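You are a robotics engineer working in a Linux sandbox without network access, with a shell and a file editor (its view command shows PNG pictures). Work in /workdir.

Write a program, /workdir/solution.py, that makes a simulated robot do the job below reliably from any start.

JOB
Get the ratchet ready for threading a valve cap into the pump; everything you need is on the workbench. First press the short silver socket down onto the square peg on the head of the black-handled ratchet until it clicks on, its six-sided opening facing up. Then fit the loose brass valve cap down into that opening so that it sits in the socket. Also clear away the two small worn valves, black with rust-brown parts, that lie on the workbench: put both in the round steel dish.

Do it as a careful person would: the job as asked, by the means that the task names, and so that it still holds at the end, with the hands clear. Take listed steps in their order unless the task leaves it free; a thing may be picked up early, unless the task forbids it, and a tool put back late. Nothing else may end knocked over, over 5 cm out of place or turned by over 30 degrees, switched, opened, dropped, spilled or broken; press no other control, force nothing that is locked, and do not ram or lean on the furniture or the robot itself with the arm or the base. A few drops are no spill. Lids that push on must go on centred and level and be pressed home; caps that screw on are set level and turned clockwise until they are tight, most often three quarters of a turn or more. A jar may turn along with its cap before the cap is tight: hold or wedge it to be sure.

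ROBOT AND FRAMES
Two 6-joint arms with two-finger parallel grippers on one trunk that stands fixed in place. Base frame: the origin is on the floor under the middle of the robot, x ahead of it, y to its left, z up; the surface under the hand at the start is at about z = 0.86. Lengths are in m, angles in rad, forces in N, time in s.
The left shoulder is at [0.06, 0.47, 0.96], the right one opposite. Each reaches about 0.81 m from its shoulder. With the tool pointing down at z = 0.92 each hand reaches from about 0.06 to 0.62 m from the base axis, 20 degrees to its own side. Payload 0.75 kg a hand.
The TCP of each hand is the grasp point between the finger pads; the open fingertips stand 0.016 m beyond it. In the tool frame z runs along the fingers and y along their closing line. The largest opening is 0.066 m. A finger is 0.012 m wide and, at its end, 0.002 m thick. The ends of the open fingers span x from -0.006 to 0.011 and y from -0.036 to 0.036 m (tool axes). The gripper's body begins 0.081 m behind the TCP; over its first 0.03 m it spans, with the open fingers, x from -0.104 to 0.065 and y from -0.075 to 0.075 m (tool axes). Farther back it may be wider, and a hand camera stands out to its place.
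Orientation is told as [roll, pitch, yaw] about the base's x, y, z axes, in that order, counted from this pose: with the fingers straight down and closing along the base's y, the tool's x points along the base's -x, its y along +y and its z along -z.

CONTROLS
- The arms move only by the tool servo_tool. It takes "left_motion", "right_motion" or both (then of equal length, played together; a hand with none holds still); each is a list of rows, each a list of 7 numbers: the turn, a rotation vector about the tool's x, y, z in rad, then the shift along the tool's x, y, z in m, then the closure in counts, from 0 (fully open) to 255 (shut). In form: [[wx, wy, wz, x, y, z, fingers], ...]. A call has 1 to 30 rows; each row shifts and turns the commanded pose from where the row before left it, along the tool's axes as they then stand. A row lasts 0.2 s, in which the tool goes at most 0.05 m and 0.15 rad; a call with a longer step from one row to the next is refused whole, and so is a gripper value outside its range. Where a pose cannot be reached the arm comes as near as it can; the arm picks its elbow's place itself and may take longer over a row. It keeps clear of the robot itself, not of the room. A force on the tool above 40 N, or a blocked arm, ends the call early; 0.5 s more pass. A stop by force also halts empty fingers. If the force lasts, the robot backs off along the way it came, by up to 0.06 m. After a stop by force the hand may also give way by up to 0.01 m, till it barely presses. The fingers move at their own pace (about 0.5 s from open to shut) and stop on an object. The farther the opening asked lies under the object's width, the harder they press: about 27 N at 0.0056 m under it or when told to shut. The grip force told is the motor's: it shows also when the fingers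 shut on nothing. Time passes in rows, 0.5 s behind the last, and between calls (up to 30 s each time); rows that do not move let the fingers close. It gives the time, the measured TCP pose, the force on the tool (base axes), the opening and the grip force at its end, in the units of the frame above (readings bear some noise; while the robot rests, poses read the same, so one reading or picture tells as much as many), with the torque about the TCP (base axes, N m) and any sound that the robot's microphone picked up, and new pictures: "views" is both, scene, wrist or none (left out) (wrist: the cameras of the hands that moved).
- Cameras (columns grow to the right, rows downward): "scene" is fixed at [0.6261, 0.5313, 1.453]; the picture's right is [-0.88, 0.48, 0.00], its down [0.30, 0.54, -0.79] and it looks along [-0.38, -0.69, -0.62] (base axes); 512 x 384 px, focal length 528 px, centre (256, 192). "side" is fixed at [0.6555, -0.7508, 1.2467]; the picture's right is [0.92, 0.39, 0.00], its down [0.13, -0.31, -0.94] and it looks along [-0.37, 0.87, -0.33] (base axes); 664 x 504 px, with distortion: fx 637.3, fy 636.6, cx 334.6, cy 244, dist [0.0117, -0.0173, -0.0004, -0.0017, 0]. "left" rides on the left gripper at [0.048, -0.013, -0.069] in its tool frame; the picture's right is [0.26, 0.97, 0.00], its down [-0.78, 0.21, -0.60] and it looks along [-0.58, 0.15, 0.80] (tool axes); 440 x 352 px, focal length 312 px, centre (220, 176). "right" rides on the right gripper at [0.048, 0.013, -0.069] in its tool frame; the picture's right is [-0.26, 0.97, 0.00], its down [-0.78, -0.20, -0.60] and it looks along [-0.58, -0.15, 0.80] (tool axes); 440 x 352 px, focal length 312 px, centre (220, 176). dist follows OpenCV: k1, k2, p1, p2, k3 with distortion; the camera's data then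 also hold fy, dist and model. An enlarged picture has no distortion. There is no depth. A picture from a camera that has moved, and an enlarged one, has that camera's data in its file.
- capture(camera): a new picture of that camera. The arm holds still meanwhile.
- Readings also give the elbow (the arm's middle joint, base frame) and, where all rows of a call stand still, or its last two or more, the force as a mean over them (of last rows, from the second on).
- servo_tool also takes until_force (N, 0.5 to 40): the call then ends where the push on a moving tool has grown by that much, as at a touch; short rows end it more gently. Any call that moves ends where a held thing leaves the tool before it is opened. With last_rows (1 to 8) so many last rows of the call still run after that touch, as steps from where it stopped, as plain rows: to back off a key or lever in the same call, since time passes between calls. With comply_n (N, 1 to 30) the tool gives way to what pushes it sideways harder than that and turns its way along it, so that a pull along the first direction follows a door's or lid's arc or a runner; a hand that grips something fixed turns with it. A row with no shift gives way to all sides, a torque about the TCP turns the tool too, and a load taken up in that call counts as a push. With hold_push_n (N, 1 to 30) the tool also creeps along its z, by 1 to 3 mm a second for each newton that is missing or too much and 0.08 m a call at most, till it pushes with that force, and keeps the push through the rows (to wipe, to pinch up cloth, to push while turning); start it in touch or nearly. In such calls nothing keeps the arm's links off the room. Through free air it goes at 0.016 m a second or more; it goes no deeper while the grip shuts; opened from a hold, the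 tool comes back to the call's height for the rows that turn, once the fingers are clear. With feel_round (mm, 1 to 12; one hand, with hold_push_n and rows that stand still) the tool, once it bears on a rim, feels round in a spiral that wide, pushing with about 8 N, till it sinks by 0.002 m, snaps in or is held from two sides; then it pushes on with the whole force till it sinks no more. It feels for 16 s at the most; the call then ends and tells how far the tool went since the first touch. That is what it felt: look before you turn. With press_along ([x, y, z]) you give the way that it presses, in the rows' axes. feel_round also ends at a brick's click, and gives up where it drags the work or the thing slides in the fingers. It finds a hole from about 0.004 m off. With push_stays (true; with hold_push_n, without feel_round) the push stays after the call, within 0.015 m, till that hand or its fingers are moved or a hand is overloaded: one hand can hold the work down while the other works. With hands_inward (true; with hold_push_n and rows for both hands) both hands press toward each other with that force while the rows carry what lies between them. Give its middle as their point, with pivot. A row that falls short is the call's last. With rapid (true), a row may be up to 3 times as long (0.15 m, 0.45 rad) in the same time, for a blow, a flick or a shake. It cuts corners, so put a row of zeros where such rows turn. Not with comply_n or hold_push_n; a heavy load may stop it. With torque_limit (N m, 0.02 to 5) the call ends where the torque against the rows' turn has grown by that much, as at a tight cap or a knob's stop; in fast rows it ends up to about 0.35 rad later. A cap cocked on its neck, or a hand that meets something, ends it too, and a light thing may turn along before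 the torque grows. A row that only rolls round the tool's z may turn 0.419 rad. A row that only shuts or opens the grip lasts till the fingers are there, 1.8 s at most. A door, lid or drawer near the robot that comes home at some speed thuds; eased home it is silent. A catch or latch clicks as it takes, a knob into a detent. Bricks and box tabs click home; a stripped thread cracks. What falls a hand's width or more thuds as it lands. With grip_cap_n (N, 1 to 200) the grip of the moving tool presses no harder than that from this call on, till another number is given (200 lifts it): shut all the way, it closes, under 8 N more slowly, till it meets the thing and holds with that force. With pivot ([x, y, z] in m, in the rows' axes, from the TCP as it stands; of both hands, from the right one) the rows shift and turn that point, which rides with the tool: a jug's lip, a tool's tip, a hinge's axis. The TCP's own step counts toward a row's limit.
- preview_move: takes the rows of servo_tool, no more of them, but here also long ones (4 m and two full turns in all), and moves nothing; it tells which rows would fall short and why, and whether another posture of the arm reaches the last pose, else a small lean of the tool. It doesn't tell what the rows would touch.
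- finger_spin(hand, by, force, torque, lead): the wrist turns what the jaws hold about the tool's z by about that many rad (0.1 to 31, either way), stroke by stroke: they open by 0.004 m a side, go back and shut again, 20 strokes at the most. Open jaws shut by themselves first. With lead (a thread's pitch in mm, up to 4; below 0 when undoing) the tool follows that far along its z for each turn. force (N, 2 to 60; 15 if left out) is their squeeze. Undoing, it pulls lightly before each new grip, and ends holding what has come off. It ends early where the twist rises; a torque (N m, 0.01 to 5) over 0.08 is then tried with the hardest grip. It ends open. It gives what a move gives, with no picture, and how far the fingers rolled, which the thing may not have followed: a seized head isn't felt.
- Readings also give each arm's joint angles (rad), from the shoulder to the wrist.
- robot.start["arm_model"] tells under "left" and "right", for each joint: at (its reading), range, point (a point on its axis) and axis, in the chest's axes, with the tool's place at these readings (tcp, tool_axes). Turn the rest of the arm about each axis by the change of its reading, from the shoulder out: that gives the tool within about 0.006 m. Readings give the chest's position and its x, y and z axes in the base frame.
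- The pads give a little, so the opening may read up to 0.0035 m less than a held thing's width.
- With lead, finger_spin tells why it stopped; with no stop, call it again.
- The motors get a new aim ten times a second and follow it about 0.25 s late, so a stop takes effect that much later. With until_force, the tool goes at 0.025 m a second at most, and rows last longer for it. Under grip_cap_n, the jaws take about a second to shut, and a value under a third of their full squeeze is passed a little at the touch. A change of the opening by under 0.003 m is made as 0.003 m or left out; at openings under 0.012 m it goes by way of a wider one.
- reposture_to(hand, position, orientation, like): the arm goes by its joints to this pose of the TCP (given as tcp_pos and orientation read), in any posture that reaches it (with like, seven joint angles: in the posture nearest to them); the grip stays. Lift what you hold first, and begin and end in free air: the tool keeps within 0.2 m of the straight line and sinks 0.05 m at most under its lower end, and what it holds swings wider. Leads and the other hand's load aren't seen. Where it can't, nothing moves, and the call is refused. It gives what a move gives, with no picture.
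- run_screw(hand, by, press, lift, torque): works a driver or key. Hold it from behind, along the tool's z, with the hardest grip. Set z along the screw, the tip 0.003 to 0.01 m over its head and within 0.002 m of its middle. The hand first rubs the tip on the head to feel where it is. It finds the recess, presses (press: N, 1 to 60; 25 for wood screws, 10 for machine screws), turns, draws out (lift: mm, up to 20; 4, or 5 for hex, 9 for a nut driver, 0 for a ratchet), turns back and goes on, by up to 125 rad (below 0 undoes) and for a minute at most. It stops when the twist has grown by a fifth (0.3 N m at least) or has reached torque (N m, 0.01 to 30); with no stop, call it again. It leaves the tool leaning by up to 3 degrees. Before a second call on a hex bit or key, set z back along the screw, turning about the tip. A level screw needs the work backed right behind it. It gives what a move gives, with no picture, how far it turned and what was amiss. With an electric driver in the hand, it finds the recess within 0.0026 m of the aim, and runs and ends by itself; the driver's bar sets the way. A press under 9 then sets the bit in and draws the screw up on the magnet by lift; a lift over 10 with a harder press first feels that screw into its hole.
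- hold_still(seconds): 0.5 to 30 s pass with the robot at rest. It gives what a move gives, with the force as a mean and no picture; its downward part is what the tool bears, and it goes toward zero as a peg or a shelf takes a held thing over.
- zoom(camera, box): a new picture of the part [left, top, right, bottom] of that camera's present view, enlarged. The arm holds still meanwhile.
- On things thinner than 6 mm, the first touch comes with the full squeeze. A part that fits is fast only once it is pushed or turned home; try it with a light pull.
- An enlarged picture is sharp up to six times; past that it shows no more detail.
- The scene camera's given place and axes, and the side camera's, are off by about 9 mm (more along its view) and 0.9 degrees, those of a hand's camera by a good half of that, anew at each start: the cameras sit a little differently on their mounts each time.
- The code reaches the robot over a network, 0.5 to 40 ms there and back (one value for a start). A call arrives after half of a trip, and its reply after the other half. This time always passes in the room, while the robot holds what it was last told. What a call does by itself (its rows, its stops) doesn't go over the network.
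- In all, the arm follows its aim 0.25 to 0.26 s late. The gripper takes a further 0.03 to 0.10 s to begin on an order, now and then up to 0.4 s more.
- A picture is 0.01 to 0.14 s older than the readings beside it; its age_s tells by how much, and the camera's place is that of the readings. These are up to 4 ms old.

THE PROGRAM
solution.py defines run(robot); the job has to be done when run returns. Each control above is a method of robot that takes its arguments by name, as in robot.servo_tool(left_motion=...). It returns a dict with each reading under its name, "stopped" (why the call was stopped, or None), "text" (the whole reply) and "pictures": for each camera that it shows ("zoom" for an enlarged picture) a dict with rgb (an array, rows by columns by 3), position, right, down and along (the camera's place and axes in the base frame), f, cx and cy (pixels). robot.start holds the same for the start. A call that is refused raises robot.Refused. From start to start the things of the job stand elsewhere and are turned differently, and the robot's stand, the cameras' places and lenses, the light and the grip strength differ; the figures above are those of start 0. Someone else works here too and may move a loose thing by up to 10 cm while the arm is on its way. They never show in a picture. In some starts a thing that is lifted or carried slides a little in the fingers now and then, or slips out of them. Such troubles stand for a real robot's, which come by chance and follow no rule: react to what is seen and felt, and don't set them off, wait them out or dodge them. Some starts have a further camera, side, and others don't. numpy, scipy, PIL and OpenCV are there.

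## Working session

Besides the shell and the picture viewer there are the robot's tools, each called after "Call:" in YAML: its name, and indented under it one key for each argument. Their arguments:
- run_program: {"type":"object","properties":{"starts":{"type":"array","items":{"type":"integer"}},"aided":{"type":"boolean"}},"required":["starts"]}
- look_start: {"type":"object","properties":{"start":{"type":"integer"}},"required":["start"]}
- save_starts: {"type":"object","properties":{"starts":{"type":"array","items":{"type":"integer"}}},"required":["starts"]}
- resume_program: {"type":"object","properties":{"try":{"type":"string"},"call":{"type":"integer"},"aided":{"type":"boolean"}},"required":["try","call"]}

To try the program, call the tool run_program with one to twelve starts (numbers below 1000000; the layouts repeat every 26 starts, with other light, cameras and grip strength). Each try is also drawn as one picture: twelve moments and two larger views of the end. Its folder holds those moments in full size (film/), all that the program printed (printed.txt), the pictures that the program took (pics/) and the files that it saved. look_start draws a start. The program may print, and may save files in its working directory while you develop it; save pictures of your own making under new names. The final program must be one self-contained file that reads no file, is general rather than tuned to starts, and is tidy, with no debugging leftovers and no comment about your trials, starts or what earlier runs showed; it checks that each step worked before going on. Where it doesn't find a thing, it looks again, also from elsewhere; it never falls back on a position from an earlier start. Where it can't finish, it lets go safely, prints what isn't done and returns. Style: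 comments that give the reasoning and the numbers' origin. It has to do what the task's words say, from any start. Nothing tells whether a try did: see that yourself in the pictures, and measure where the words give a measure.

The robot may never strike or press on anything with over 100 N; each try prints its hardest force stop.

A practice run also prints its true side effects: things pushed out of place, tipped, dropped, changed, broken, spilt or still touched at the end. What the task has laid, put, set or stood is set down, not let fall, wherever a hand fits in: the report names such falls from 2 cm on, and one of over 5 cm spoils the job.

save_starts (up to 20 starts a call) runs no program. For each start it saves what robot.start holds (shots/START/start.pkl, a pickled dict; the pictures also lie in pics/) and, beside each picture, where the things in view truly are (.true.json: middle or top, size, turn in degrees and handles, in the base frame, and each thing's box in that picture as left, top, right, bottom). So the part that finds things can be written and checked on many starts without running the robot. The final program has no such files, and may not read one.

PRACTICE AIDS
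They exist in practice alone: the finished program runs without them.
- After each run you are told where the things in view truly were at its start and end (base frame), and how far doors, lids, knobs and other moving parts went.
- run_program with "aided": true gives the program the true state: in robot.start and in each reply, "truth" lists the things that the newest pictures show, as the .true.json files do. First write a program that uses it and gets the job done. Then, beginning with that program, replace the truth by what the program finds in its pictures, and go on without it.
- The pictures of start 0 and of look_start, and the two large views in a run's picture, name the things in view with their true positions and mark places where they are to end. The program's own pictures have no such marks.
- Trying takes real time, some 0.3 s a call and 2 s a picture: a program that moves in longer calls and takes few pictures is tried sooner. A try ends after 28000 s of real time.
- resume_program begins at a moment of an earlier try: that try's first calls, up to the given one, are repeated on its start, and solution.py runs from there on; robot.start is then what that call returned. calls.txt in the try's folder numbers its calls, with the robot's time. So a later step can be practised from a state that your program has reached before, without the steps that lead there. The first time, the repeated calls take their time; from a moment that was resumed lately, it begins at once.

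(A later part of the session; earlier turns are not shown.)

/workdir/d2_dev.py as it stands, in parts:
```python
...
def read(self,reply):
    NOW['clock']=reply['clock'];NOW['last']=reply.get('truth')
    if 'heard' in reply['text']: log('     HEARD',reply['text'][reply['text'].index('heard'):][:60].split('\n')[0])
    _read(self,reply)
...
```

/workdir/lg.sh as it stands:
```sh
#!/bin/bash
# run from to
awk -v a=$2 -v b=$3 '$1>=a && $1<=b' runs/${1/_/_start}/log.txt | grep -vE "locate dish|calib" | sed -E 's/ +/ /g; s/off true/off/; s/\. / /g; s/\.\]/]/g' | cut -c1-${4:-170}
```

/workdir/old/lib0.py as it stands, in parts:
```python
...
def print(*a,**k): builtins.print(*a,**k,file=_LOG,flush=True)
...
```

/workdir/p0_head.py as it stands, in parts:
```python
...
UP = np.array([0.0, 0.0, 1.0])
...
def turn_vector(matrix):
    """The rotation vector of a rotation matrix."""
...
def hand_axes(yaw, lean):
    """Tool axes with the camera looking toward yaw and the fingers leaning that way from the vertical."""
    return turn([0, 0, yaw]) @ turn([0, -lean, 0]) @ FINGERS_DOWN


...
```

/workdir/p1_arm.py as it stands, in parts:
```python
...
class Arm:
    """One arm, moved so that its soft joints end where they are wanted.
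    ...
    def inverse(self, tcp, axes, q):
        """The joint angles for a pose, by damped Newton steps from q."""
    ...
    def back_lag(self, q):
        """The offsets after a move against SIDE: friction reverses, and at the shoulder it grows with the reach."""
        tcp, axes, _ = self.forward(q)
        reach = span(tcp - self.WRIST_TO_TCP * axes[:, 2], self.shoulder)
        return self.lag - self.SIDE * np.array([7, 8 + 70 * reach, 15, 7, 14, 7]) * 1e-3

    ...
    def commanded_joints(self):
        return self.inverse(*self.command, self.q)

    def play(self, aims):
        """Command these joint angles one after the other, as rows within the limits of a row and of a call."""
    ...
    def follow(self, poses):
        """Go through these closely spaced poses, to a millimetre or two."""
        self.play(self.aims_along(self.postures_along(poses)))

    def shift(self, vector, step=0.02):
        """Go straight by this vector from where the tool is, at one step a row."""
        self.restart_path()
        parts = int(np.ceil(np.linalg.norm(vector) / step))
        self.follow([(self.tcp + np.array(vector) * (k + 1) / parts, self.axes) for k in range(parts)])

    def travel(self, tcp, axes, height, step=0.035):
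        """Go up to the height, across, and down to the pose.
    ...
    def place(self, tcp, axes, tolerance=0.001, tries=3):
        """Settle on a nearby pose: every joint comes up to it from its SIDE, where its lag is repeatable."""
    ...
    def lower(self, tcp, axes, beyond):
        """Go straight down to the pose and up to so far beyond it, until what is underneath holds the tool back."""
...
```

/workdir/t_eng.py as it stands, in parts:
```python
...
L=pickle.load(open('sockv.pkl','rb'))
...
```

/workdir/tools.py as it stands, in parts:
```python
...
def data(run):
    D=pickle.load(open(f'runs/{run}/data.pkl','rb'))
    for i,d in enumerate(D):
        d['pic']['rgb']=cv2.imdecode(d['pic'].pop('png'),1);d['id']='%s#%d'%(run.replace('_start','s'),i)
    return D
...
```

View /workdir/m.png

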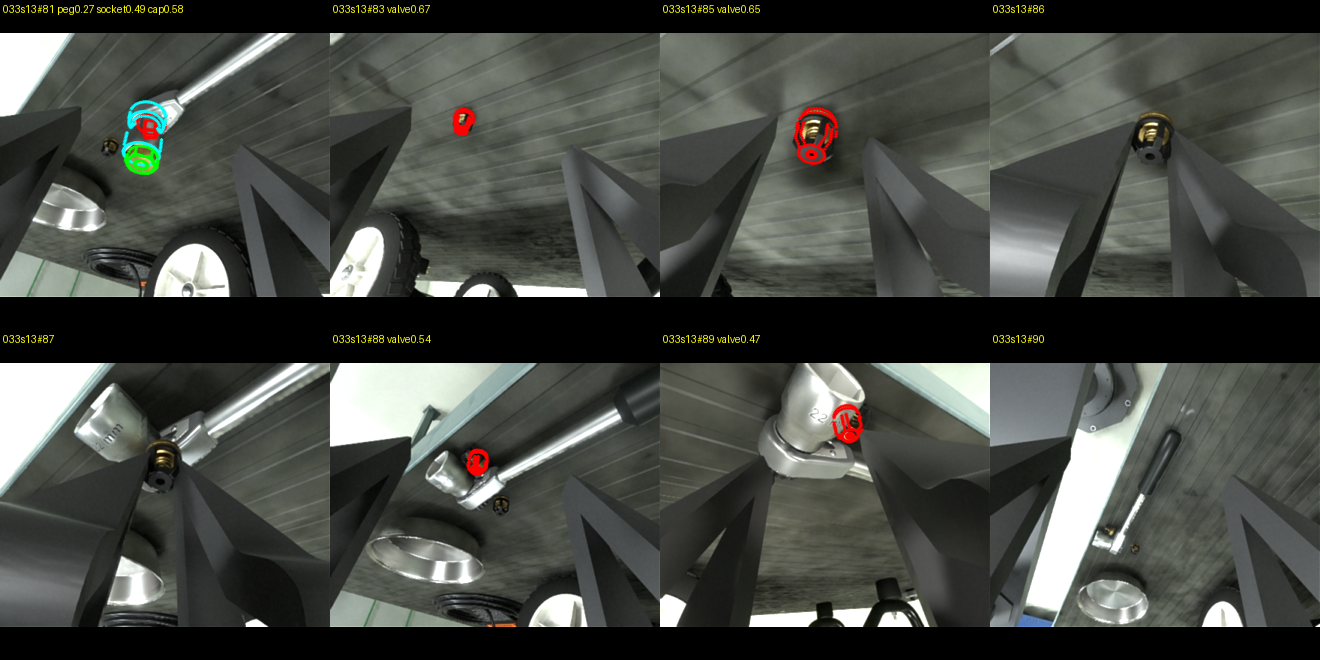

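```bash
cd /workdir && mkdir -p old/v033 && cp p*.py d2_dev.py old/v033/ && cat > x_slack.py <<'EOF'

def log(*a): pass
def run(robot):
    np.set_printoptions(legacy='1.25',suppress=True,linewidth=200,precision=0)
    arms=[Arm(robot,'left'),Arm(robot,'right')]
    out=[]
    for a,b in (arms,arms[::-1]):
        s=-a.mirror
        b.travel(np.array([0.27,-b.mirror*0.29,1.13]),hand_axes(0,-0.1),1.1)
        for (x,y,yaw,lean) in [(0.365,-0.012,-86,20),(0.36,0.1,-45,15),(0.42,0.2,0,35),(0.34,0.22,-60,15)]:
            tcp=np.array([x,s*y,0.99]);axes=hand_axes(s*np.radians(yaw),np.radians(lean))
            a.travel(tcp,axes,1.0)
            q=a.inverse(tcp,axes,a.q);L=[]
            for d in (-1,1,-1,1):
                mid=(a.lag+a.back_lag(q))/2;w=np.abs(a.lag-a.back_lag(q))/2
                a.play([q+mid+d*a.SIDE*(w+0.012)]*2)
                L.append((a.commanded_joints()-a.q)*1e3)
            a.place(tcp,axes)
            e0=(a.tcp-tcp)*1e3
            dq=(a.inverse(tcp-0.02*UP,axes,q)-q)*1e3*a.SIDE
            a.lower(tcp-0.02*UP,axes,0.0)
            e1=(a.tcp-tcp+0.02*UP)*1e3
            print(a.name[0],'lag',L[3],'band',(L[3]-L[2])*a.SIDE,'model',(a.lag-a.back_lag(q))*a.SIDE*1e3,'dq',dq,'e',e0,e1,'qe',(a.q-a.wanted)*1e3)
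EOF
cat p0_head.py p1_arm.py x_slack.py > solution.py
```

```text
(no output)
```

Call:
run_program:
  starts: [13,9,12]

```text
start 13: the program ran to its end; ended at 138 s after 116 calls; force stops 0; side effects: none; picture: runs/034_start13/film.png
truly, at the start (base frame, m): ratchet wrench drive middle [0.36, -0.008, 0.887], turned to -0.0 degrees (shut 0.0, open 360.0); brass valve cap middle [0.527, 0.161, 0.873], turned -147.0 degrees; wrench socket middle [0.431, 0.244, 0.876], turned 149.0 degrees; worn valve middle [0.363, -0.077, 0.869], turned 117.0 degrees; steel parts dish middle [0.371, -0.21, 0.881], turned 102.0 degrees; worn valve middle [0.457, 0.126, 0.869], turned 106.0 degrees; ratchet wrench reversing dial middle [0.36, -0.008, 0.863], turned to -0.0 degrees (shut 0.0, open 40.0); ratchet wrench middle [0.36, 0.103, 0.874], turned -90.0 degrees; wheel middle [0.593, -0.134, 0.962], turned to -0.0 degrees (shut 0.0, open 360.0); off button middle [0.616, -0.162, 1.194], slid to -0.0 (shut 0.0, open 0.004); on button middle [0.616, -0.162, 1.214], slid to -0.0 (shut 0.0, open 0.004); coupler sleeve middle [0.618, 0.168, 1.209], slid to -0.0 (shut 0.0, open 0.005); relief valve middle [0.68, 0.011, 1.144], turned 0.0 degrees; brass blanking plug middle [0.685, 0.033, 1.208], turned 0.0 degrees
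truly, at the end (base frame, m): ratchet wrench drive middle [0.36, -0.008, 0.887], turned to -0.0 degrees (shut 0.0, open 360.0); brass valve cap middle [0.527, 0.161, 0.873], turned -147.0 degrees; wrench socket middle [0.431, 0.244, 0.876], turned 149.0 degrees; worn valve middle [0.363, -0.077, 0.869], turned 117.0 degrees; steel parts dish middle [0.371, -0.21, 0.881], turned 102.0 degrees; worn valve middle [0.457, 0.126, 0.869], turned 106.0 degrees; ratchet wrench reversing dial middle [0.36, -0.008, 0.863], turned to -0.0 degrees (shut 0.0, open 40.0); wheel middle [0.593, -0.134, 0.962], turned to -0.0 degrees (shut 0.0, open 360.0); ratchet wrench middle [0.36, 0.103, 0.874], turned -90.0 degrees; off button middle [0.616, -0.162, 1.194], slid to -0.0 (shut 0.0, open 0.004); on button middle [0.616, -0.162, 1.214], slid to -0.0 (shut 0.0, open 0.004); flat screwdriver middle [0.552, 0.417, 0.87], turned 1.0 degrees; coupler sleeve middle [0.618, 0.168, 1.209], slid to -0.0 (shut 0.0, open 0.005); warning tag middle [0.689, -0.306, 1.099], turned to -0.0 degrees (shut 0.0, open 80.0); torque setting grip middle [0.449, 0.509, 0.874], turned to 0.0 degrees (shut 0.0, open 300.0); relief valve middle [0.68, 0.011, 1.144], turned 0.0 degrees
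truly, parts that move: ratchet wrench drive turns from 0 (shut) to 360 (open) degrees: -0 at the start, -0 to -0 on the way, -0 at the end; ratchet wrench reversing dial turns from 0 (shut) to 40 (open) degrees: -0 at the start, -0 to -0 on the way, -0 at the end; wheel turns from 0 (shut) to 360 (open) degrees: -0 at the start, -0 to -0 on the way, -0 at the end; off button slides from 0 (shut) to 4 (open) mm: -0 at the start, -0 to -0 on the way, -0 at the end; on button slides from 0 (shut) to 4 (open) mm: -0 at the start, -0 to -0 on the way, -0 at the end; coupler sleeve slides from 0 (shut) to 5 (open) mm: -0 at the start, -0 to -0 on the way, -0 at the end; warning tag turns from 0 (shut) to 80 (open) degrees: -0 at the start, -0 to -0 on the way, -0 at the end; torque setting grip turns from 0 (shut) to 300 (open) degrees: 0 at the start, 0 to 0 on the way, 0 at the end
l lag [  4.   9.  11.   3. -12.   1.] band [10. 40. 17.  3. 11. 11.] model [ 7. 44. 15.  7. 14.  7.] dq [  0.   4.  60.   4.  63. -13.] e [ 0. -0. -2.] [-1. -1. 10.] qe [ 1. -9.  4.  4. -6. -6.]
l lag [ 3. 11.  1.  2. -1.  7.] band [ 5. 34. 14.  5.  5.  9.] model [ 7. 38. 15.  7. 14.  7.] dq [-0. 14. 48. -1. 62.  2.] e [ 0. -0.  0.] [2. 0. 1.] qe [-6. -0. -3.  6. -0. -5.]
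l lag [12. 18. -4. -9.  5. 15.] band [ 7. 36. 10.  3.  3.  9.] model [ 7. 34. 15.  7. 14.  7.] dq [ -0.  24.  40. -32.  53.  48.] e [-0. -1.  0.] [2. 2. 1.] qe [-6. -2.  1. -2. -1. -4.]
l lag [ 5. 18. -4. -6. -1. 10.] band [ 6. 36.  8.  5. -1.  7.] model [ 7. 31. 15.  7. 14.  7.] dq [ 0. 20. 47.  4. 67. -9.] e [ 1. -1. -1.] [-0.  0.  0.] qe [-2. -2.  2.  5. -0. -8.]
r lag [ 7. 17. -5. -3. -2.  7.] band [ 6. 47.  3.  5.  1.  4.] model [ 7. 44. 15.  7. 14.  7.] dq [  0.   4.  60.   4.  63. -13.] e [-0.  1. -1.] [ 1. -1. 10.] qe [ -4.   1. -13.   4.  13.  -3.]
r lag [ 1. 20. -3.  3. -1.  2.] band [ 4. 39.  7.  8.  1.  4.] model [ 7. 38. 15.  7. 14.  7.] dq [-0. 14. 48. -1. 62.  2.] e [-0. -0.  2.] [-0.  0. -0.] qe [-0.  1. -0.  2.  1. -1.]
r lag [ 4. 21. -5. -3.  1. -0.] band [ 7. 30. 13. 10.  3.  5.] model [ 7. 34. 15.  7. 14.  7.] dq [ -0.  24.  40. -32.  53.  48.] e [-1.  0. -0.] [ 2. -2.  1.] qe [-6. -0. -1. -3.  2. -4.]
r lag [ 6. 23. -6. -3. -2.  6.] band [ 8. 30.  9.  1.  2. 12.] model [ 7. 31. 15.  7. 14.  7.] dq [ 0. 20. 47.  4. 67. -9.] e [ 1.  1. -0.] [ 1.  0. -0.] qe [-1.  3. -1. -2. -2.  1.]

start 9: the program ran to its end; ended at 140 s after 118 calls; force stops 0; side effects: none; picture: runs/034_start9/film.png
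truly, at the start (base frame, m): ratchet wrench drive middle [0.31, -0.008, 0.887], turned to -0.0 degrees (shut 0.0, open 360.0); brass valve cap middle [0.377, 0.239, 0.873], turned 103.0 degrees; wrench socket middle [0.444, 0.261, 0.876], turned -19.0 degrees; worn valve middle [0.351, -0.058, 0.869], turned 100.0 degrees; steel parts dish middle [0.363, -0.315, 0.881], turned 36.0 degrees; worn valve middle [0.352, 0.006, 0.869], turned 0.0 degrees; ratchet wrench reversing dial middle [0.31, -0.008, 0.863], turned to -0.0 degrees (shut 0.0, open 40.0); ratchet wrench middle [0.31, 0.103, 0.874], turned -90.0 degrees; coupler sleeve middle [0.568, 0.168, 1.209], slid to -0.0 (shut 0.0, open 0.005); flat screwdriver middle [0.502, 0.417, 0.87], turned 1.0 degrees; wheel middle [0.543, -0.134, 0.962], turned to -0.0 degrees (shut 0.0, open 360.0); off button middle [0.566, -0.162, 1.194], slid to -0.0 (shut 0.0, open 0.004); on button middle [0.566, -0.162, 1.214], slid to -0.0 (shut 0.0, open 0.004); torque setting grip middle [0.399, 0.509, 0.874], turned to 0.0 degrees (shut 0.0, open 300.0); pressure knob middle [0.639, 0.168, 1.279], turned to 0.0 degrees (shut 0.0, open 330.0); relief valve middle [0.63, 0.011, 1.144], turned 0.0 degrees
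truly, at the end (base frame, m): ratchet wrench drive middle [0.31, -0.008, 0.887], turned to -0.0 degrees (shut 0.0, open 360.0); brass valve cap middle [0.377, 0.239, 0.873], turned 103.0 degrees; wrench socket middle [0.444, 0.261, 0.876], turned -19.0 degrees; worn valve middle [0.351, -0.058, 0.869], turned 100.0 degrees; steel parts dish middle [0.363, -0.315, 0.881], turned 36.0 degrees; worn valve middle [0.352, 0.006, 0.869], turned 0.0 degrees; wheel middle [0.543, -0.134, 0.962], turned to -0.0 degrees (shut 0.0, open 360.0); ratchet wrench reversing dial middle [0.31, -0.008, 0.863], turned to -0.0 degrees (shut 0.0, open 40.0); ratchet wrench middle [0.31, 0.103, 0.874], turned -90.0 degrees; off button middle [0.566, -0.162, 1.194], slid to -0.0 (shut 0.0, open 0.004); coupler sleeve middle [0.568, 0.168, 1.209], slid to -0.0 (shut 0.0, open 0.005); on button middle [0.566, -0.162, 1.214], slid to -0.0 (shut 0.0, open 0.004); warning tag middle [0.639, -0.306, 1.099], turned to -0.0 degrees (shut 0.0, open 80.0); flat screwdriver middle [0.502, 0.417, 0.87], turned 1.0 degrees; torque setting grip middle [0.399, 0.509, 0.874], turned to 0.0 degrees (shut 0.0, open 300.0); long-nose pliers middle [0.403, 0.587, 0.866], turned 8.0 degrees
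truly, parts that move: ratchet wrench drive turns from 0 (shut) to 360 (open) degrees: -0 at the start, -0 to -0 on the way, -0 at the end; ratchet wrench reversing dial turns from 0 (shut) to 40 (open) degrees: -0 at the start, -0 to -0 on the way, -0 at the end; coupler sleeve slides from 0 (shut) to 5 (open) mm: -0 at the start, -0 to -0 on the way, -0 at the end; wheel turns from 0 (shut) to 360 (open) degrees: -0 at the start, -0 to -0 on the way, -0 at the end; off button slides from 0 (shut) to 4 (open) mm: -0 at the start, -0 to -0 on the way, -0 at the end; on button slides from 0 (shut) to 4 (open) mm: -0 at the start, -0 to -0 on the way, -0 at the end; torque setting grip turns from 0 (shut) to 300 (open) degrees: 0 at the start, 0 to 0 on the way, 0 at the end; pressure knob turns from 0 (shut) to 330 (open) degrees: 0 at the start, 0 to 0 on the way, 0 at the end
l lag [ 3.  5.  4.  8. -2.  4.] band [ 7. 42.  8.  5.  1. 11.] model [ 7. 44. 15.  7. 14.  7.] dq [ -0.   4.  60.   4.  63. -13.] e [-1. -0. -1.] [0. 0. 1.] qe [-1. -1. -1.  1.  2.  4.]
l lag [ 2.  9.  6.  7. -3.  2.] band [ 9. 33. 23.  1. 10. 12.] model [ 7. 38. 15.  7. 14.  7.] dq [ 0. 14. 48. -1. 62.  2.] e [-1.  0. -0.] [ 1. -1.  2.] qe [-2.  1. -7.  3.  4. -3.]
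l lag [ 3. 12.  9.  5. -7. -1.] band [ 7. 33. 20. 10. 11.  0.] model [ 7. 34. 15.  7. 14.  7.] dq [  0.  24.  40. -32.  53.  48.] e [-0.  0.  2.] [-1. -1. -0.] qe [ 4. -0.  2. -3. -2.  5.]
l lag [-1. 16.  4.  8. -1.  1.] band [ 6. 37. 11.  6.  4.  8.] model [ 7. 31. 15.  7. 14.  7.] dq [ 0. 20. 47.  4. 67. -9.] e [0. 0. 1.] [-2. -1. -1.] qe [  2.   0.   2.   8.  -2. -11.]
r lag [ 2. 13.  6. -0. -3. -0.] band [ 1. 44.  8.  6. -2. -0.] model [ 7. 44. 15.  7. 14.  7.] dq [  0.   4.  60.   4.  63. -13.] e [0. 0. 2.] [ 0.  0. -1.] qe [ 1.  3. -4. -3.  4.  2.]
r lag [ 5. 18. -2. -0.  4.  9.] band [ 5. 38.  7.  6. -2.  8.] model [ 7. 38. 15.  7. 14.  7.] dq [-0. 14. 48. -1. 62.  2.] e [-0. -0.  0.] [-0. -0. -0.] qe [ 3. -1.  3. -9. -1.  8.]
r lag [ 6. 18. -1. -3.  4.  4.] band [ 6. 35. 12.  8. -1.  9.] model [ 7. 34. 15.  7. 14.  7.] dq [ -0.  24.  40. -32.  53.  48.] e [-0.  0.  1.] [0. 0. 0.] qe [ 0.  2. -3. -1.  2. -7.]
r lag [ 6. 22. -3. -7.  1. 11.] band [ 2. 30. 14.  6.  5.  4.] model [ 7. 31. 15.  7. 14.  7.] dq [ 0. 20. 47.  4. 67. -9.] e [-0. -0.  1.] [ 0. -1.  1.] qe [ -1.  -1.  -1.  -1.   2. -16.]

start 12: the program ran to its end; ended at 135 s after 114 calls; force stops 0; side effects: none; picture: runs/034_start12/film.png
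truly, at the start (base frame, m): ratchet wrench drive middle [0.31, -0.008, 0.887], turned to -0.0 degrees (shut 0.0, open 360.0); brass valve cap middle [0.385, 0.221, 0.873], turned -74.0 degrees; wrench socket middle [0.456, 0.062, 0.876], turned 134.0 degrees; worn valve middle [0.373, -0.088, 0.869], turned -151.0 degrees; steel parts dish middle [0.398, -0.243, 0.881], turned 163.0 degrees; worn valve middle [0.434, -0.048, 0.869], turned -35.0 degrees; ratchet wrench middle [0.31, 0.103, 0.874], turned -90.0 degrees; wheel middle [0.543, -0.134, 0.962], turned to -0.0 degrees (shut 0.0, open 360.0); off button middle [0.566, -0.162, 1.194], slid to -0.0 (shut 0.0, open 0.004); on button middle [0.566, -0.162, 1.214], slid to -0.0 (shut 0.0, open 0.004); relief valve middle [0.63, 0.011, 1.144], turned 0.0 degrees; brass blanking plug middle [0.635, 0.033, 1.208], turned 0.0 degrees; flat screwdriver middle [0.502, 0.418, 0.87], turned 1.0 degrees; warning tag middle [0.639, -0.305, 1.099], turned to -0.0 degrees (shut 0.0, open 80.0)
truly, at the end (base frame, m): ratchet wrench drive middle [0.31, -0.008, 0.887], turned to -0.0 degrees (shut 0.0, open 360.0); brass valve cap middle [0.385, 0.221, 0.873], turned -74.0 degrees; wrench socket middle [0.456, 0.062, 0.876], turned 134.0 degrees; worn valve middle [0.373, -0.088, 0.869], turned -151.0 degrees; steel parts dish middle [0.398, -0.243, 0.881], turned 163.0 degrees; worn valve middle [0.434, -0.048, 0.869], turned -35.0 degrees; wheel middle [0.543, -0.134, 0.962], turned to -0.0 degrees (shut 0.0, open 360.0); ratchet wrench middle [0.31, 0.103, 0.874], turned -90.0 degrees; off button middle [0.566, -0.162, 1.194], slid to -0.0 (shut 0.0, open 0.004); warning tag middle [0.639, -0.305, 1.099], turned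 to -0.0 degrees (shut 0.0, open 80.0); on button middle [0.566, -0.162, 1.214], slid to -0.0 (shut 0.0, open 0.004); flat screwdriver middle [0.502, 0.418, 0.87], turned 1.0 degrees; torque setting grip middle [0.398, 0.509, 0.874], turned to 0.0 degrees (shut 0.0, open 300.0); long-nose pliers middle [0.403, 0.587, 0.866], turned 8.0 degrees; power cord middle [0.656, -0.457, 0.879]; relief valve middle [0.63, 0.011, 1.144], turned 0.0 degrees
truly, parts that move: ratchet wrench drive turns from 0 (shut) to 360 (open) degrees: -0 at the start, -0 to -0 on the way, -0 at the end; wheel turns from 0 (shut) to 360 (open) degrees: -0 at the start, -0 to -0 on the way, -0 at the end; off button slides from 0 (shut) to 4 (open) mm: -0 at the start, -0 to -0 on the way, -0 at the end; on button slides from 0 (shut) to 4 (open) mm: -0 at the start, -0 to -0 on the way, -0 at the end; warning tag turns from 0 (shut) to 80 (open) degrees: -0 at the start, -0 to -0 on the way, -0 at the end; motor fan turns from 0 (shut) to 360 (open) degrees: 0 at the start, 0 to 0 on the way, 0 at the end; torque setting grip turns from 0 (shut) to 300 (open) degrees: 0 at the start, 0 to 0 on the way, 0 at the end; pliers handle turns from 0 (shut) to 24 (open) degrees: 16 at the start, 16 to 16 on the way, 16 at the end
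l lag [ 3.  7. 11.  2. -9.  4.] band [ 4. 42. 13.  4.  5. 10.] model [ 7. 44. 15.  7. 14.  7.] dq [  0.   4.  60.   4.  63. -13.] e [-0. -1.  0.] [ 0. -0. -1.] qe [ 1.  6. -8. -3.  8.  0.]
l lag [ 3.  9.  8. -1. -3.  6.] band [ 6. 36. 14.  2.  2. 10.] model [ 7. 38. 15.  7. 14.  7.] dq [-0. 14. 48. -1. 62.  2.] e [0. 1. 0.] [-0.  0. -1.] qe [-0.  1.  1.  1. -1. -5.]
l lag [ 5. 13.  4. -6. -1.  6.] band [ 5. 33. 10.  6.  3.  8.] model [ 7. 34. 15.  7. 14.  7.] dq [ -0.  24.  40. -32.  53.  48.] e [-1. -1. -1.] [-0. -1.  1.] qe [ 0. -1. -0.  2. -1.  2.]
l lag [ 6. 15.  2. -0. -4.  4.] band [ 2. 31. 13. 11. 10.  0.] model [ 7. 31. 15.  7. 14.  7.] dq [ 0. 20. 47.  4. 67. -9.] e [ 1. -0. -1.] [-0.  0.  1.] qe [ 1. -0. -2. -3.  3. -1.]
r lag [ 2.  8. 11.  3. -7. -1.] band [ 3. 41. 16.  5.  4. -0.] model [ 7. 44. 15.  7. 14.  7.] dq [  0.   4.  60.   4.  63. -13.] e [0. 0. 0.] [ 2. -0. -1.] qe [-4.  4. -4.  5.  1. -1.]
r lag [ 1. 13.  3.  0. -1.  2.] band [ 4. 42.  8.  2.  3.  4.] model [ 7. 38. 15.  7. 14.  7.] dq [-0. 14. 48. -1. 62.  2.] e [-1. -0.  0.] [-1.  1. -1.] qe [ 2. -1.  4. -2. -6.  0.]
r lag [-1. 12.  3.  4. -2. -6.] band [ 0. 30. 13. 14.  6. -7.] model [ 7. 34. 15.  7. 14.  7.] dq [ -0.  24.  40. -32.  53.  48.] e [-1. -0. -0.] [ 1. -1.  0.] qe [ -6.  -0.  -3.   8.   1. -17.]
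r lag [ 7. 15.  2. -7.  1. 13.] band [ 7. 31. 14.  2.  2. 10.] model [ 7. 31. 15.  7. 14.  7.] dq [ 0. 20. 47.  4. 67. -9.] e [ 1. -0.  1.] [-1.  1. -0.] qe [ -1.  -3.   5.  10.  -6. -11.]
```

```bash
cd /workdir && cat tools.py | head -40; cat > t_noise.py <<'EOF'
exec(open('vt.py').read())
for run in ('033_start13','033_start9','033_start10'):
    D=data(run)
    for arm in ('left','right'):
        R=[];P=[]
        for d in D:
            if d['arm']!=arm: continue
            p=d['pic'];A=np.array([p['right'],p['down'],p['along']]).T
            R.append(d['axes'].T@A);P.append(d['axes'].T@(np.array(p['position'])-d['tcp']))
        V=np.array([turn_vector(r@R[0].T) for r in R])*1e3
        print(run,arm,len(R),'rot sd mrad',V.std(0),'pos sd mm',(np.array(P)*1e3).std(0))
EOF
python3 t_noise.py
```

```text
import json,glob,pickle,numpy as np
def truth(s):
    out={}
    for f in sorted(glob.glob(f'shots/{s}/pics/*.true.json')):
        for t in json.load(open(f))['things']:
            out[(t['name'],tuple(t['centre']))]=t
    return list(out.values())
def start(s): return pickle.load(open(f'shots/{s}/start.pkl','rb'))
from PIL import Image, ImageDraw
def montage(files,out,cols=4,size=(440,352),labels=None):
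    rows=(len(files)+cols-1)//cols
    W=Image.new('RGB',(size[0]*cols,size[1]*rows))
    for i,f in enumerate(files):
        im=(Image.open(f) if isinstance(f,str) else Image.fromarray(f)).convert('RGB').resize(size,Image.LANCZOS)
        ImageDraw.Draw(im).text((3,3),labels[i] if labels else (f.split('/')[-1] if isinstance(f,str) else str(i)),fill=(255,255,0))
        W.paste(im,(size[0]*(i%cols),size[1]*(i//cols)))
    W.save(out)
import cv2
def loadpic(f):
    j=json.load(open(f.replace('.png','.json')));j={k:(np.array(v) if isinstance(v,list) else v) for k,v in j.items()}
    j['rgb']=np.array(Image.open(f).convert('RGB'));return j
def pr(p,X):
    d=np.asarray(X)-p['position'];z=d@p['along']
    return np.stack([p['cx']+p['f']*(d@p['right'])/z,p['cy']+p['f']*(d@p['down'])/z],-1)
def topview(p,c,half,n=500):
    g=np.linspace(half,-half,n);X=np.stack(np.broadcast_arrays(c[0]+g[:,None],c[1]+g[None,:],c[2]),-1)
    uv=pr(p,X).astype(np.float32)-0.5
    return cv2.remap(p['rgb'],uv[...,0],uv[...,1],cv2.INTER_LINEAR)
def data(run):
    D=pickle.load(open(f'runs/{run}/data.pkl','rb'))
    for i,d in enumerate(D):
        d['pic']['rgb']=cv2.imdecode(d['pic'].pop('png'),1);d['id']='%s#%d'%(run.replace('_start','s'),i)
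    return D
def show(D,out='m.png',cols=4,size=(440,352)): montage([d['pic']['rgb'] for d in D],out,cols,size,[d['id']+' '+d['tag'] for d in D])
import os
def runs(pat='02[789]_*'): return sorted(os.path.basename(os.path.dirname(f)) for f in glob.glob(f'runs/{pat}/data.pkl'))
def alldata(pat='02[789]_*'): return [d for r in runs(pat) for d in data(r)]
033_start13 left 113 rot sd mrad [0.86 1.05 0.68] pos sd mm [0.27 0.28 0.2 ]
033_start13 right 89 rot sd mrad [1.11 0.95 0.63] pos sd mm [0.15 0.17 0.16]
033_start9 left 75 rot sd mrad [0.73 0.79 0.63] pos sd mm [0.26 0.24 0.16]
033_start9 right 61 rot sd mrad [0.71 0.69 0.73] pos sd mm [0.17 0.16 0.16]
033_start10 left 30 rot sd mrad [0.65 0.68 0.61] pos sd mm [0.28 0.36 0.14]
033_start10 right 16 rot sd mrad [0.43 0.62 0.59] pos sd mm [0.18 0.21 0.15]
```

```bash
cd /workdir && cat > x_slack.py <<'EOF'

def log(*a): pass
_r=Arm.read
def read(self,reply):
    _r(self,reply);self.j=np.array(reply[self.name+'_joint angles'])[self.JOINTS]
Arm.read=read
def run(robot):
    np.set_printoptions(legacy='1.25',suppress=True,linewidth=200,precision=0)
    arms=[Arm(robot,'left'),Arm(robot,'right')]
    f=open('log.txt','w')
    for a,b in (arms,arms[::-1]):
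        s=-a.mirror
        b.travel(np.array([0.27,-b.mirror*0.29,1.13]),hand_axes(0,-0.1),1.1)
        for (x,y,yaw,lean) in [(0.365,-0.012,-86,20),(0.36,0.1,-45,15),(0.42,0.2,0,35),(0.34,0.22,-60,15)]:
            tcp=np.array([x,s*y,0.99]);axes=hand_axes(s*np.radians(yaw),np.radians(lean))
            a.travel(tcp,axes,1.0)
            q=a.inverse(tcp,axes,a.q);L=[];J=[]
            for d in (-1,1,-1,1):
                mid=(a.lag+a.back_lag(q))/2;w=np.abs(a.lag-a.back_lag(q))/2
                a.play([q+mid+d*a.SIDE*(w+0.012)]*2)
                L.append((a.commanded_joints()-a.q)*1e3);J.append((a.commanded_joints()-a.j)*1e3)
            print(a.name[0],'pose band',(L[1]-L[0])*a.SIDE,(L[3]-L[2])*a.SIDE,'joint band',(J[1]-J[0])*a.SIDE,(J[3]-J[2])*a.SIDE,'q-j',(a.q-a.j)*1e3,file=f)
            for k in range(2):
                a.place(tcp,axes)
                a.wanted=q;a.offset=a.commanded_joints()-q
                e0=(a.tcp-tcp)*1e3;E=[];j0=a.j
                for h in np.arange(0.004,0.021,0.004):
                    a.follow([(tcp-(h-st)*UP,axes) for st in (0.002,0)]);E.append((a.tcp-tcp+h*UP)*1e3)
                print('     e',e0,*E,'je',((a.j-j0)-(a.wanted-q))*1e3,file=f)
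                a.shift(0.02*UP)
    f.close()
EOF
cat p0_head.py p1_arm.py x_slack.py > solution.py
```

```text
(no output)
```

Call:
run_program:
  starts: [13]

```text
start 13: the program ran to its end; ended at 212 s after 190 calls; force stops 0; side effects: none; picture: runs/035_start13/film.png
truly, at the start (base frame, m): ratchet wrench drive middle [0.36, -0.008, 0.887], turned to -0.0 degrees (shut 0.0, open 360.0); brass valve cap middle [0.527, 0.161, 0.873], turned -147.0 degrees; wrench socket middle [0.431, 0.244, 0.876], turned 149.0 degrees; worn valve middle [0.363, -0.077, 0.869], turned 117.0 degrees; steel parts dish middle [0.371, -0.21, 0.881], turned 102.0 degrees; worn valve middle [0.457, 0.126, 0.869], turned 106.0 degrees; ratchet wrench reversing dial middle [0.36, -0.008, 0.863], turned to -0.0 degrees (shut 0.0, open 40.0); ratchet wrench middle [0.36, 0.103, 0.874], turned -90.0 degrees; wheel middle [0.593, -0.134, 0.962], turned to -0.0 degrees (shut 0.0, open 360.0); off button middle [0.616, -0.162, 1.194], slid to -0.0 (shut 0.0, open 0.004); on button middle [0.616, -0.162, 1.214], slid to -0.0 (shut 0.0, open 0.004); coupler sleeve middle [0.618, 0.168, 1.209], slid to -0.0 (shut 0.0, open 0.005); relief valve middle [0.68, 0.011, 1.144], turned 0.0 degrees; brass blanking plug middle [0.685, 0.033, 1.208], turned 0.0 degrees
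truly, at the end (base frame, m): ratchet wrench drive middle [0.36, -0.008, 0.887], turned to -0.0 degrees (shut 0.0, open 360.0); brass valve cap middle [0.527, 0.161, 0.873], turned -147.0 degrees; wrench socket middle [0.443, 0.184, 0.876], turned 140.0 degrees; worn valve middle [0.363, -0.077, 0.869], turned 117.0 degrees; steel parts dish middle [0.371, -0.21, 0.881], turned 102.0 degrees; worn valve middle [0.457, 0.126, 0.869], turned 106.0 degrees; ratchet wrench reversing dial middle [0.36, -0.008, 0.863], turned to -0.0 degrees (shut 0.0, open 40.0); wheel middle [0.593, -0.134, 0.962], turned to -0.0 degrees (shut 0.0, open 360.0); ratchet wrench middle [0.36, 0.103, 0.874], turned -90.0 degrees; off button middle [0.616, -0.162, 1.194], slid to -0.0 (shut 0.0, open 0.004); on button middle [0.616, -0.162, 1.214], slid to -0.0 (shut 0.0, open 0.004); warning tag middle [0.689, -0.306, 1.099], turned to -0.0 degrees (shut 0.0, open 80.0); flat screwdriver middle [0.552, 0.417, 0.87], turned 1.0 degrees; coupler sleeve middle [0.618, 0.168, 1.209], slid to -0.0 (shut 0.0, open 0.005); torque setting grip middle [0.449, 0.509, 0.874], turned to 0.0 degrees (shut 0.0, open 300.0); relief valve middle [0.68, 0.011, 1.144], turned 0.0 degrees
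truly, parts that move: ratchet wrench drive turns from 0 (shut) to 360 (open) degrees: -0 at the start, -0 to -0 on the way, -0 at the end; ratchet wrench reversing dial turns from 0 (shut) to 40 (open) degrees: -0 at the start, -0 to -0 on the way, -0 at the end; wheel turns from 0 (shut) to 360 (open) degrees: -0 at the start, -0 to -0 on the way, -0 at the end; off button slides from 0 (shut) to 4 (open) mm: -0 at the start, -0 to -0 on the way, -0 at the end; on button slides from 0 (shut) to 4 (open) mm: -0 at the start, -0 to -0 on the way, -0 at the end; coupler sleeve slides from 0 (shut) to 5 (open) mm: -0 at the start, -0 to -0 on the way, -0 at the end; warning tag turns from 0 (shut) to 80 (open) degrees: -0 at the start, -0 to -0 on the way, -0 at the end; torque setting grip turns from 0 (shut) to 300 (open) degrees: 0 at the start, 0 to 0 on the way, 0 at the end
```

```bash
cd /workdir && sed -E 's/\. /  /g; s/\.\]/]/g; s/ +/ /g' runs/035_start13/log.txt
```

```text
l pose band [ 2 39 21 11 11 -5] [10 40 17 3 11 11] joint band [ 2 39 20 12 10 -6] [10 44 11 3 9 14] q-j [-1 3 -4 -0 2 2]
 e [ 0 -0 -2] [-1 -0 -9] [-1 -1 -7] [-0 -1 -6] [-1 -1 -6] [-1 -1 -6] je [ 4 -4 20 -0 -22 -6]
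 e [ 1 -1 1] [-1 0 -4] [-1 1 -5] [-1 1 -6] [-1 1 -4] [-1 0 -3] je [ 2 -3 15 -1 -10 -6]
l pose band [10 33 24 4 18 13] [ 3 31 24 6 11 3] joint band [10 34 23 5 18 10] [ 3 30 25 5 14 5] q-j [-0 -0 0 0 -1 0]
 e [ 1 0 -2] [1 0 1] [1 0 2] [ 0 -0 2] [ 0 -1 2] [ 0 -0 1] je [ 2 -5 -1 1 -1 4]
 e [0 1 1] [ 1 -1 0] [ 1 -1 -0] [ 1 -1 0] [ 0 -2 -0] [ 0 -2 -1] je [ 1 7 -4 1 -2 2]
l pose band [ 9 31 16 1 3 13] [ 3 32 15 6 2 -0] joint band [ 8 33 16 3 3 10] [ 2 33 12 4 -1 -1] q-j [-1 1 -2 0 0 -1]
 e [ 0 -0 -1] [-0 -0 0] [-0 0 1] [-1 0 0] [-1 0 0] [-2 1 1] je [ 2 -9 3 -0 5 1]
 e [ 0 -1 0] [-0 -1 0] [-1 0 1] [-1 0 0] [-1 -0 -1] [-1 -0 -1] je [ 2 -3 5 -5 0 -3]
l pose band [ 5 33 13 6 2 7] [ 6 31 16 7 6 4] joint band [ 5 32 13 5 3 6] [ 5 32 14 10 7 2] q-j [-0 0 -0 3 -1 -1]
 e [ 0 0 -2] [ 0 -0 0] [ 0 -1 1] [ 1 -0 0] [ 0 -0 0] [ 1 -1 1] je [ 2 1 -8 -2 13 -2]
 e [-0 -0 0] [-1 -1 0] [-1 -1 1] [-1 -1 1] [-0 -1 1] [-0 -1 1] je [ 4 3 -3 -1 3 4]
r pose band [ 5 42 4 5 -1 7] [ 4 44 6 4 -0 11] joint band [ 5 40 6 5 -1 6] [ 5 46 4 5 -0 10] q-j [-1 -0 -1 1 -1 -2]
 e [ 1 -0 -0] [ 1 0 -1] [ 1 1 -0] [ 2 1 -0] [ 1 0 -1] [ 0 0 -2] je [-0 5 -4 1 2 4]
 e [ 0 -1 -2] [ 1 1 -2] [ 1 1 -2] [ 1 1 -1] [-0 0 -2] [-0 1 -3] je [ -0 -4 10 3 -15 -10]
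r pose band [ 1 38 11 11 7 2] [ 4 32 24 8 18 5] joint band [ 3 37 11 10 5 1] [ 3 33 25 8 19 6] q-j [-0 -0 1 -0 -1 2]
 e [-0 0 1] [-1 0 0] [-0 0 1] [-1 1 1] [-1 0 1] [-1 1 1] je [ 0 1 -3 1 1 -0]
 e [-0 0 2] [-1 1 0] [-1 1 -0] [-2 1 0] [-1 1 0] [-1 1 -1] je [ 4 7 -5 1 6 5]
r pose band [ 1 33 12 7 4 -1] [ 4 37 8 11 6 -1] joint band [ 0 34 13 6 3 -1] [ 4 35 6 11 5 -4] q-j [ 0 -2 -1 -1 1 -1]
 e [-0 -1 1] [-0 1 0] [-0 1 1] [-0 1 -0] [ 0 1 -1] [ 0 1 -0] je [ 0 2 -0 2 -8 -6]
 e [-1 -0 1] [-1 0 -0] [-1 1 0] [-1 1 -0] [-1 0 -1] [-0 1 -1] je [ 1 2 2 -0 -10 -2]
r pose band [ 0 31 11 11 -0 -3] [ 2 35 5 6 -3 1] joint band [ 1 32 11 11 -2 -3] [ 3 36 5 5 -0 3] q-j [ 1 1 0 -1 -2 0]
 e [ 0 -0 1] [ 0 -0 -0] [-0 -1 -1] [-0 -1 -1] [-0 -1 -0] [ 0 -1 -1] je [ 2 1 5 -1 -8 -5]
 e [-0 0 -0] [-1 1 -0] [-1 1 -0] [-1 1 0] [-0 0 -0] [-0 0 -0] je [-0 1 -3 3 6 -3]
```

```bash
cd /workdir && for r in runs/03[123]_start*; do awk -v r=${r#runs/} '/ thread /{if(l)print l; l=r" "$1} /hover/ && /ERR peg/{l=l" | H "$3" "$4" "$5" ("$8" "$9" "$10" y"$14")"} / slid /{l=l" | S "$3" "$4" "$5" ("$8" "$9" "$10" t"$12")"} / righted /{l=l" | R "$3" "$4" "$5" ("$8" "$9" "$10" t"$12" y"$14")"} /snap/{l=l" SNAP"} END{print l}' $r/log.txt | sed 's/_start/_/' ; done | grep " S " | cut -c1-170
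```

```text
031_0 40 | H along -6.0 across (2.6 [ 1.3 ytrue) | S along 3.1 across (-1.3 [-10.4 13.8 t|) | R along 3.6 across (-8.6 [-10.3 14.6 t| yalong) SNAP
031_1 49 | H along -3.8 across (1.9 [ 0.3 ytrue) | S along 4.5 across (-1.6 [-7.1 19.1 t]) | R along 4.7 across (-7.0 [-6.7 20. t| yalong) SNAP
031_3 52 | H along -5.0 across (3.6 [ 1.3 ytrue) | S along 2.7 across (-0.8 [-10.1 17.7 t|) | R along 3.5 across (-9.9 [-11. 19.3 t| yalong) SNAP
031_4 54 | H along -4.8 across (2.1 [ 1.2 ytrue) | S along 2.4 across (-2.3 [-9.8 14.1 t|) | R along 2.2 across (-8.1 [-13.3 15.5 t| yalong) SNAP
031_5 46 | H along -3.6 across (1.6 [ 1.1 ytrue) | S along 2.8 across (-1.2 [-7.6 18.7 t|) | R along 3.2 across (-5.8 [-10.7 20.6 t| yalong) SNAP
031_8 38 | H along -4.1 across (1.8 [ 2.5 ytrue) | S along 3.3 across (-0.2 [-11. 19.5 t|) | R along 5.8 across (2.0 [-11.4 20.1 t| yalong)
031_8 63 | H along -4.1 across (2.4 [ 2.8 ytrue) | S along 3.0 across (2.6 [-11.7 21.7 t]) | R along 4.2 across (2.2 [-14.8 24. t] ytrue)
031_8 87 | H along -4.3 across (3.0 [ 1.3 ytrue) | S along 3.0 across (1.5 [-10. 22.4 t|) | R along 5.6 across (1.8 [-13.1 21.8 t| yalong)
031_8 108 | H along -4.1 across (2.8 [ 1.4 ytrue) | S along 2.6 across (2.6 [-12.4 21.4 t|) | R along 3.9 across (3.3 [-13.7 21.3 t| yalong)
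031_8 189 | H along -3.5 across (2.9 [ 2.1 ytrue) | S along 1.3 across (-1.7 [-10.8 16. t|) | R along 1.4 across (-7.9 [-12.3 17.7 t| yalong) SNAP
032_11 55 | H along -4.6 across (2.5 [ 1.2 ytrue) | S along 1.9 across (-2.2 [-11. 17.1 t|) | R along 3.5 across (-9.3 [-13.5 18.7 t] ytrue) SNAP
032_12 52 | H along -5.0 across (3.3 [1. 1.1 yalong) | S along 3.2 across (0.8 [-10. 15.4 t|) | R along 5.4 across (-1.4 [-8.7 9.7 t| yalong)
032_12 124 | H along -4.8 across (3.0 [ 0.2 ytrue) | S along 6.0 across (0.7 [-7.2 16.4 t|) | R along 5.2 across (-7.2 [-6.8 15.1 t| yalong) SNAP
032_13 60 | H along -4.3 across (1.7 [ 2.1 ytrue) | S along 1.9 across (-2.2 [-11.5 16.9 t|) | R along 3.0 across (-9.9 [-11.7 20.8 t| yalong) SNAP
032_15 53 | H along -2.8 across (3.4 [ 1.5 y|) | S along 2.2 across (-1.7 [-11.9 17.3 t]) | R along 1.6 across (-5.3 [-13.7 14.7 t| yalong) SNAP
032_16 52 | H along -3.9 across (4.2 [ 1.3 ytrue) | S along 3.6 across (1.3 [-7.1 15.8 t|) | R along 5.9 across (-6.0 [-7.9 19.7 t| yalong)
032_17 55 | H along -4.6 across (2.1 [ 2.4 ytrue) | S along 2.4 across (-1.5 [-10.6 13.1 t|) | R along 2.8 across (-7.2 [-11.4 14. t| yalong) SNAP
032_7 72 | H along -4.8 across (2.5 [ 1.1 ytrue) | S along 2.9 across (-1.4 [-9.6 16.6 t|) | R along 3.8 across (-8.8 [-10.4 19.2 t| yalong) SNAP
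032_9 46 | H along -3.4 across (3.2 [0.4 4.3 yalong) | S along 2.6 across (2.3 [-10.4 21. t|) | R along 4.0 across (-6.6 [-8.4 15.6 t| yalong) SNAP
033_10 59 | H -5.3 -1.5 2.1 (-6 -1 3 y-0) | S 1.2 0.6 -2.9 (0 -0 -2 t20) | R 2.1 0.5 -9.2 (-0 -0 -7 t0 y0) SNAP
033_12 423 | H -4.6 0.8 1.6 (-5 -0 1 y-2) | S 3.6 1.2 -0.7 (-3 0 -2 t27) | R 6.0 1.2 -2.0 (-2 -0 1 t6 y-16)
033_12 456 | H -4.2 0.4 3.2 (-4 1 3 y30) | S 2.9 0.3 -0.4 (-1 0 0 t21) | R 5.0 0.0 -2.9 (-1 0 1 t1 y28)
033_12 488 | H -4.8 0.5 2.5 (-5 -1 2 y-29) | S 3.2 0.6 0.2 (-2 -0 0 t20) | R 5.4 0.7 -2.4 (-1 -1 1 t1 y-31)
033_12 512 | H -4.2 0.4 3.4 (-5 1 3 y-5) | S 3.1 0.6 -0.9 (-0 -1 -1 t22) | R 5.6 1.0 -3.7 (-0 -0 -0 t2 y-4) SNAP
033_13 134 | H -4.3 0.6 1.7 (-6 1 2 y0) | S 2.4 -0.1 -2.9 (-0 0 -2 t20) | R 3.2 3.6 -8.9 (-0 0 -4 t0 y2) SNAP
033_16 63 | H -3.7 1.0 3.5 (-6 -2 -1 y0) | S 4.1 0.3 4.2 (-2 -2 1 t20) | R 8.0 3.9 -0.4 (-0 -4 1 t1 y-0)
033_16 240 | H -4.1 1.7 4.3 (-4 -1 -1 y-2) | S 4.0 -1.2 4.7 (-1 -2 0 t18) | R 7.3 1.8 0.9 (1 -4 1 t2 y-3)
033_16 287 | H -6.4 1.4 3.6 (10 30 -2 y15) | S 3.7 0.1 -4.0 (20 30 -10 t18) | R 4.6 -1.6 -10.6 (23 26 -13 t3 y12)
033_16 477 | H -4.2 1.0 2.6 (-4 1 3 y-1) | S 2.6 -0.3 -2.6 (0 0 -2 t18) | R 3.8 2.3 -6.8 (1 -1 -2 t2 y1) SNAP
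033_6 433 | H -4.4 -1.0 3.0 (-4 -1 2 y2) | S 2.7 -0.1 -0.8 (0 -0 -2 t20) | R 2.7 -1.1 -5.9 (1 -1 -8 t1 y0) SNAP
033_9 61 | H -4.4 1.6 2.3 (-7 0 -2 y12) | S 4.7 -1.4 3.5 (-3 -0 -0 t26) | R 6.7 -3.5 3.0 (-2 -0 -0 t6 y14)
033_9 95 | H -4.6 -1.3 2.4 (-3 -2 -1 y1) | S 3.3 0.3 3.2 (-0 -0 -1 t19) | R 5.0 -2.9 1.1 (-0 -2 1 t1 y1)
033_9 125 | H -4.4 0.3 2.5 (-3 -0 0 y-28) | S 2.2 -1.9 2.4 (-3 -1 0 t19) | R 4.4 -3.9 1.2 (-3 -1 1 t1 y-31)
033_9 150 | H -5.0 0.5 2.1 (-3 0 -1 y28) | S 3.3 -3.5 2.2 (-2 -0 1 t20) | R 5.8 -5.3 1.0 (-2 -1 1 t1 y28)
033_9 258 | H -4.0 -0.5 2.6 (-5 -1 0 y7) | S 5.1 -2.4 2.2 (0 -3 -0 t15) | R 6.0 -3.6 2.4 (-0 -1 1 t6 y9)
033_9 292 | H -4.1 1.6 3.2 (-4 0 2 y-8) | S 2.7 -1.6 1.2 (-3 -1 -1 t20) | R 6.5 -4.5 1.6 (-2 -1 1 t1 y-7)
033_9 329 | H -4.3 -0.8 2.7 (-4 -1 1 y-30) | S 3.3 -2.4 0.7 (2 -3 0 t13) | R 6.1 -4.2 0.2 (1 -3 1 t12 y41)
```

```bash
cd /workdir && grep -l "zoom" -r old runs/*/solution.py *.py 2>/dev/null | head; grep -c zoom runs/*/calls.txt | grep -v ":0" | head; ./lg.sh 033_9 30 70 150; grep -nE " (4[5-9]|5[0-2])\.[0-9] s" runs/033_start9/calls.txt | head -20
```

```text
old/e2.py
old/e1.py
old/lib0.py
runs/003_start0/solution.py
runs/004_start0/solution.py
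runs/005_start0/solution.py
runs/006_start18/solution.py
runs/007_start18/solution.py
runs/008_start18/solution.py
runs/009_start18/solution.py
runs/003_start0/calls.txt:1
runs/004_start0/calls.txt:8
runs/005_start0/calls.txt:5
runs/006_start18/calls.txt:6
runs/010_start21/calls.txt:14
runs/010_start23/calls.txt:8
runs/010_start26/calls.txt:8
runs/011_start21/calls.txt:7
runs/011_start23/calls.txt:6
runs/011_start26/calls.txt:7
 30 #6 locate peg(310,-7,-6 t1 y15 s0.72) d [ 4.8 22 -6.3] | off [ 0 1 -6] tilt None
 30 inspect [440.1 237.9 860 ] [left yaw -45 lean 17 cost 0.1]
 37 notice cap(383,232,0 t0 y0 s0.75) socket(461,246,0 t0 y0 s1.00)
 37 #7 identify socket(452,252,7 t0 y33 s0.35) d [-8.8 6.2 7.2] | off [ 8 -9 7] tilt 0
 37 inspect [395.3 242.8 860 ] [left yaw -30 lean 17 cost 0.0]
 40 notice cap(378,230,0 t0 y0 s0.84) cap(401,220,0 t0 y0 s0.81) socket(460,250,0 t0 y0 s0.50)
 40 inspect [460.7 246 860 ] [left yaw 75 lean 6 cost 3.9]
 46 notice cap(379,224,0 t0 y0 s0.38) socket(446,372,0 t0 y0 s0.26) socket(442,251,0 t0 y0 s1.00)
 46 #9 identify socket(441,251,-1 t1 y43 s0.44) d [-1.4 0.4 -1.2] | off [-3 -9 -1] tilt 0
 46 votes [ 0 0 3.2 13.8 1.4 0 ]
 46 fetch socket(441,251,-1 t1 y43 s0.44) direct [left yaw 0 lean 15 cost 0.3] detour [left yaw 0 lean 15 cost 4.3]
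 52 #10 locate socket(444,254,3 t3 y42 s0.45) d [3.4 2.4 4.4] | off [-0 -6 3] tilt 0
 56 #11 locate socket(444,256,3 t3 y42 s0.50) d [ 0.4 2 -0.2] | off [ 0 -4 3] tilt 0
 59 opening 0.0307
 61 #12 load socket(444,255,15 t4 y42 s0.41) d [-0.4 -0.6 0.6] | off [-0 -4 4] tilt 1
 61 thread 0 [left yaw -57 lean 13 cost 0.0]
31:31 45.5 s hold_still
32:32 45.5 s capture
33:33 47.4 s servo_tool
34:34 50.3 s servo_tool
35:35 51.2 s servo_tool
36:36 52.2 s hold_still
37:37 52.2 s capture
```

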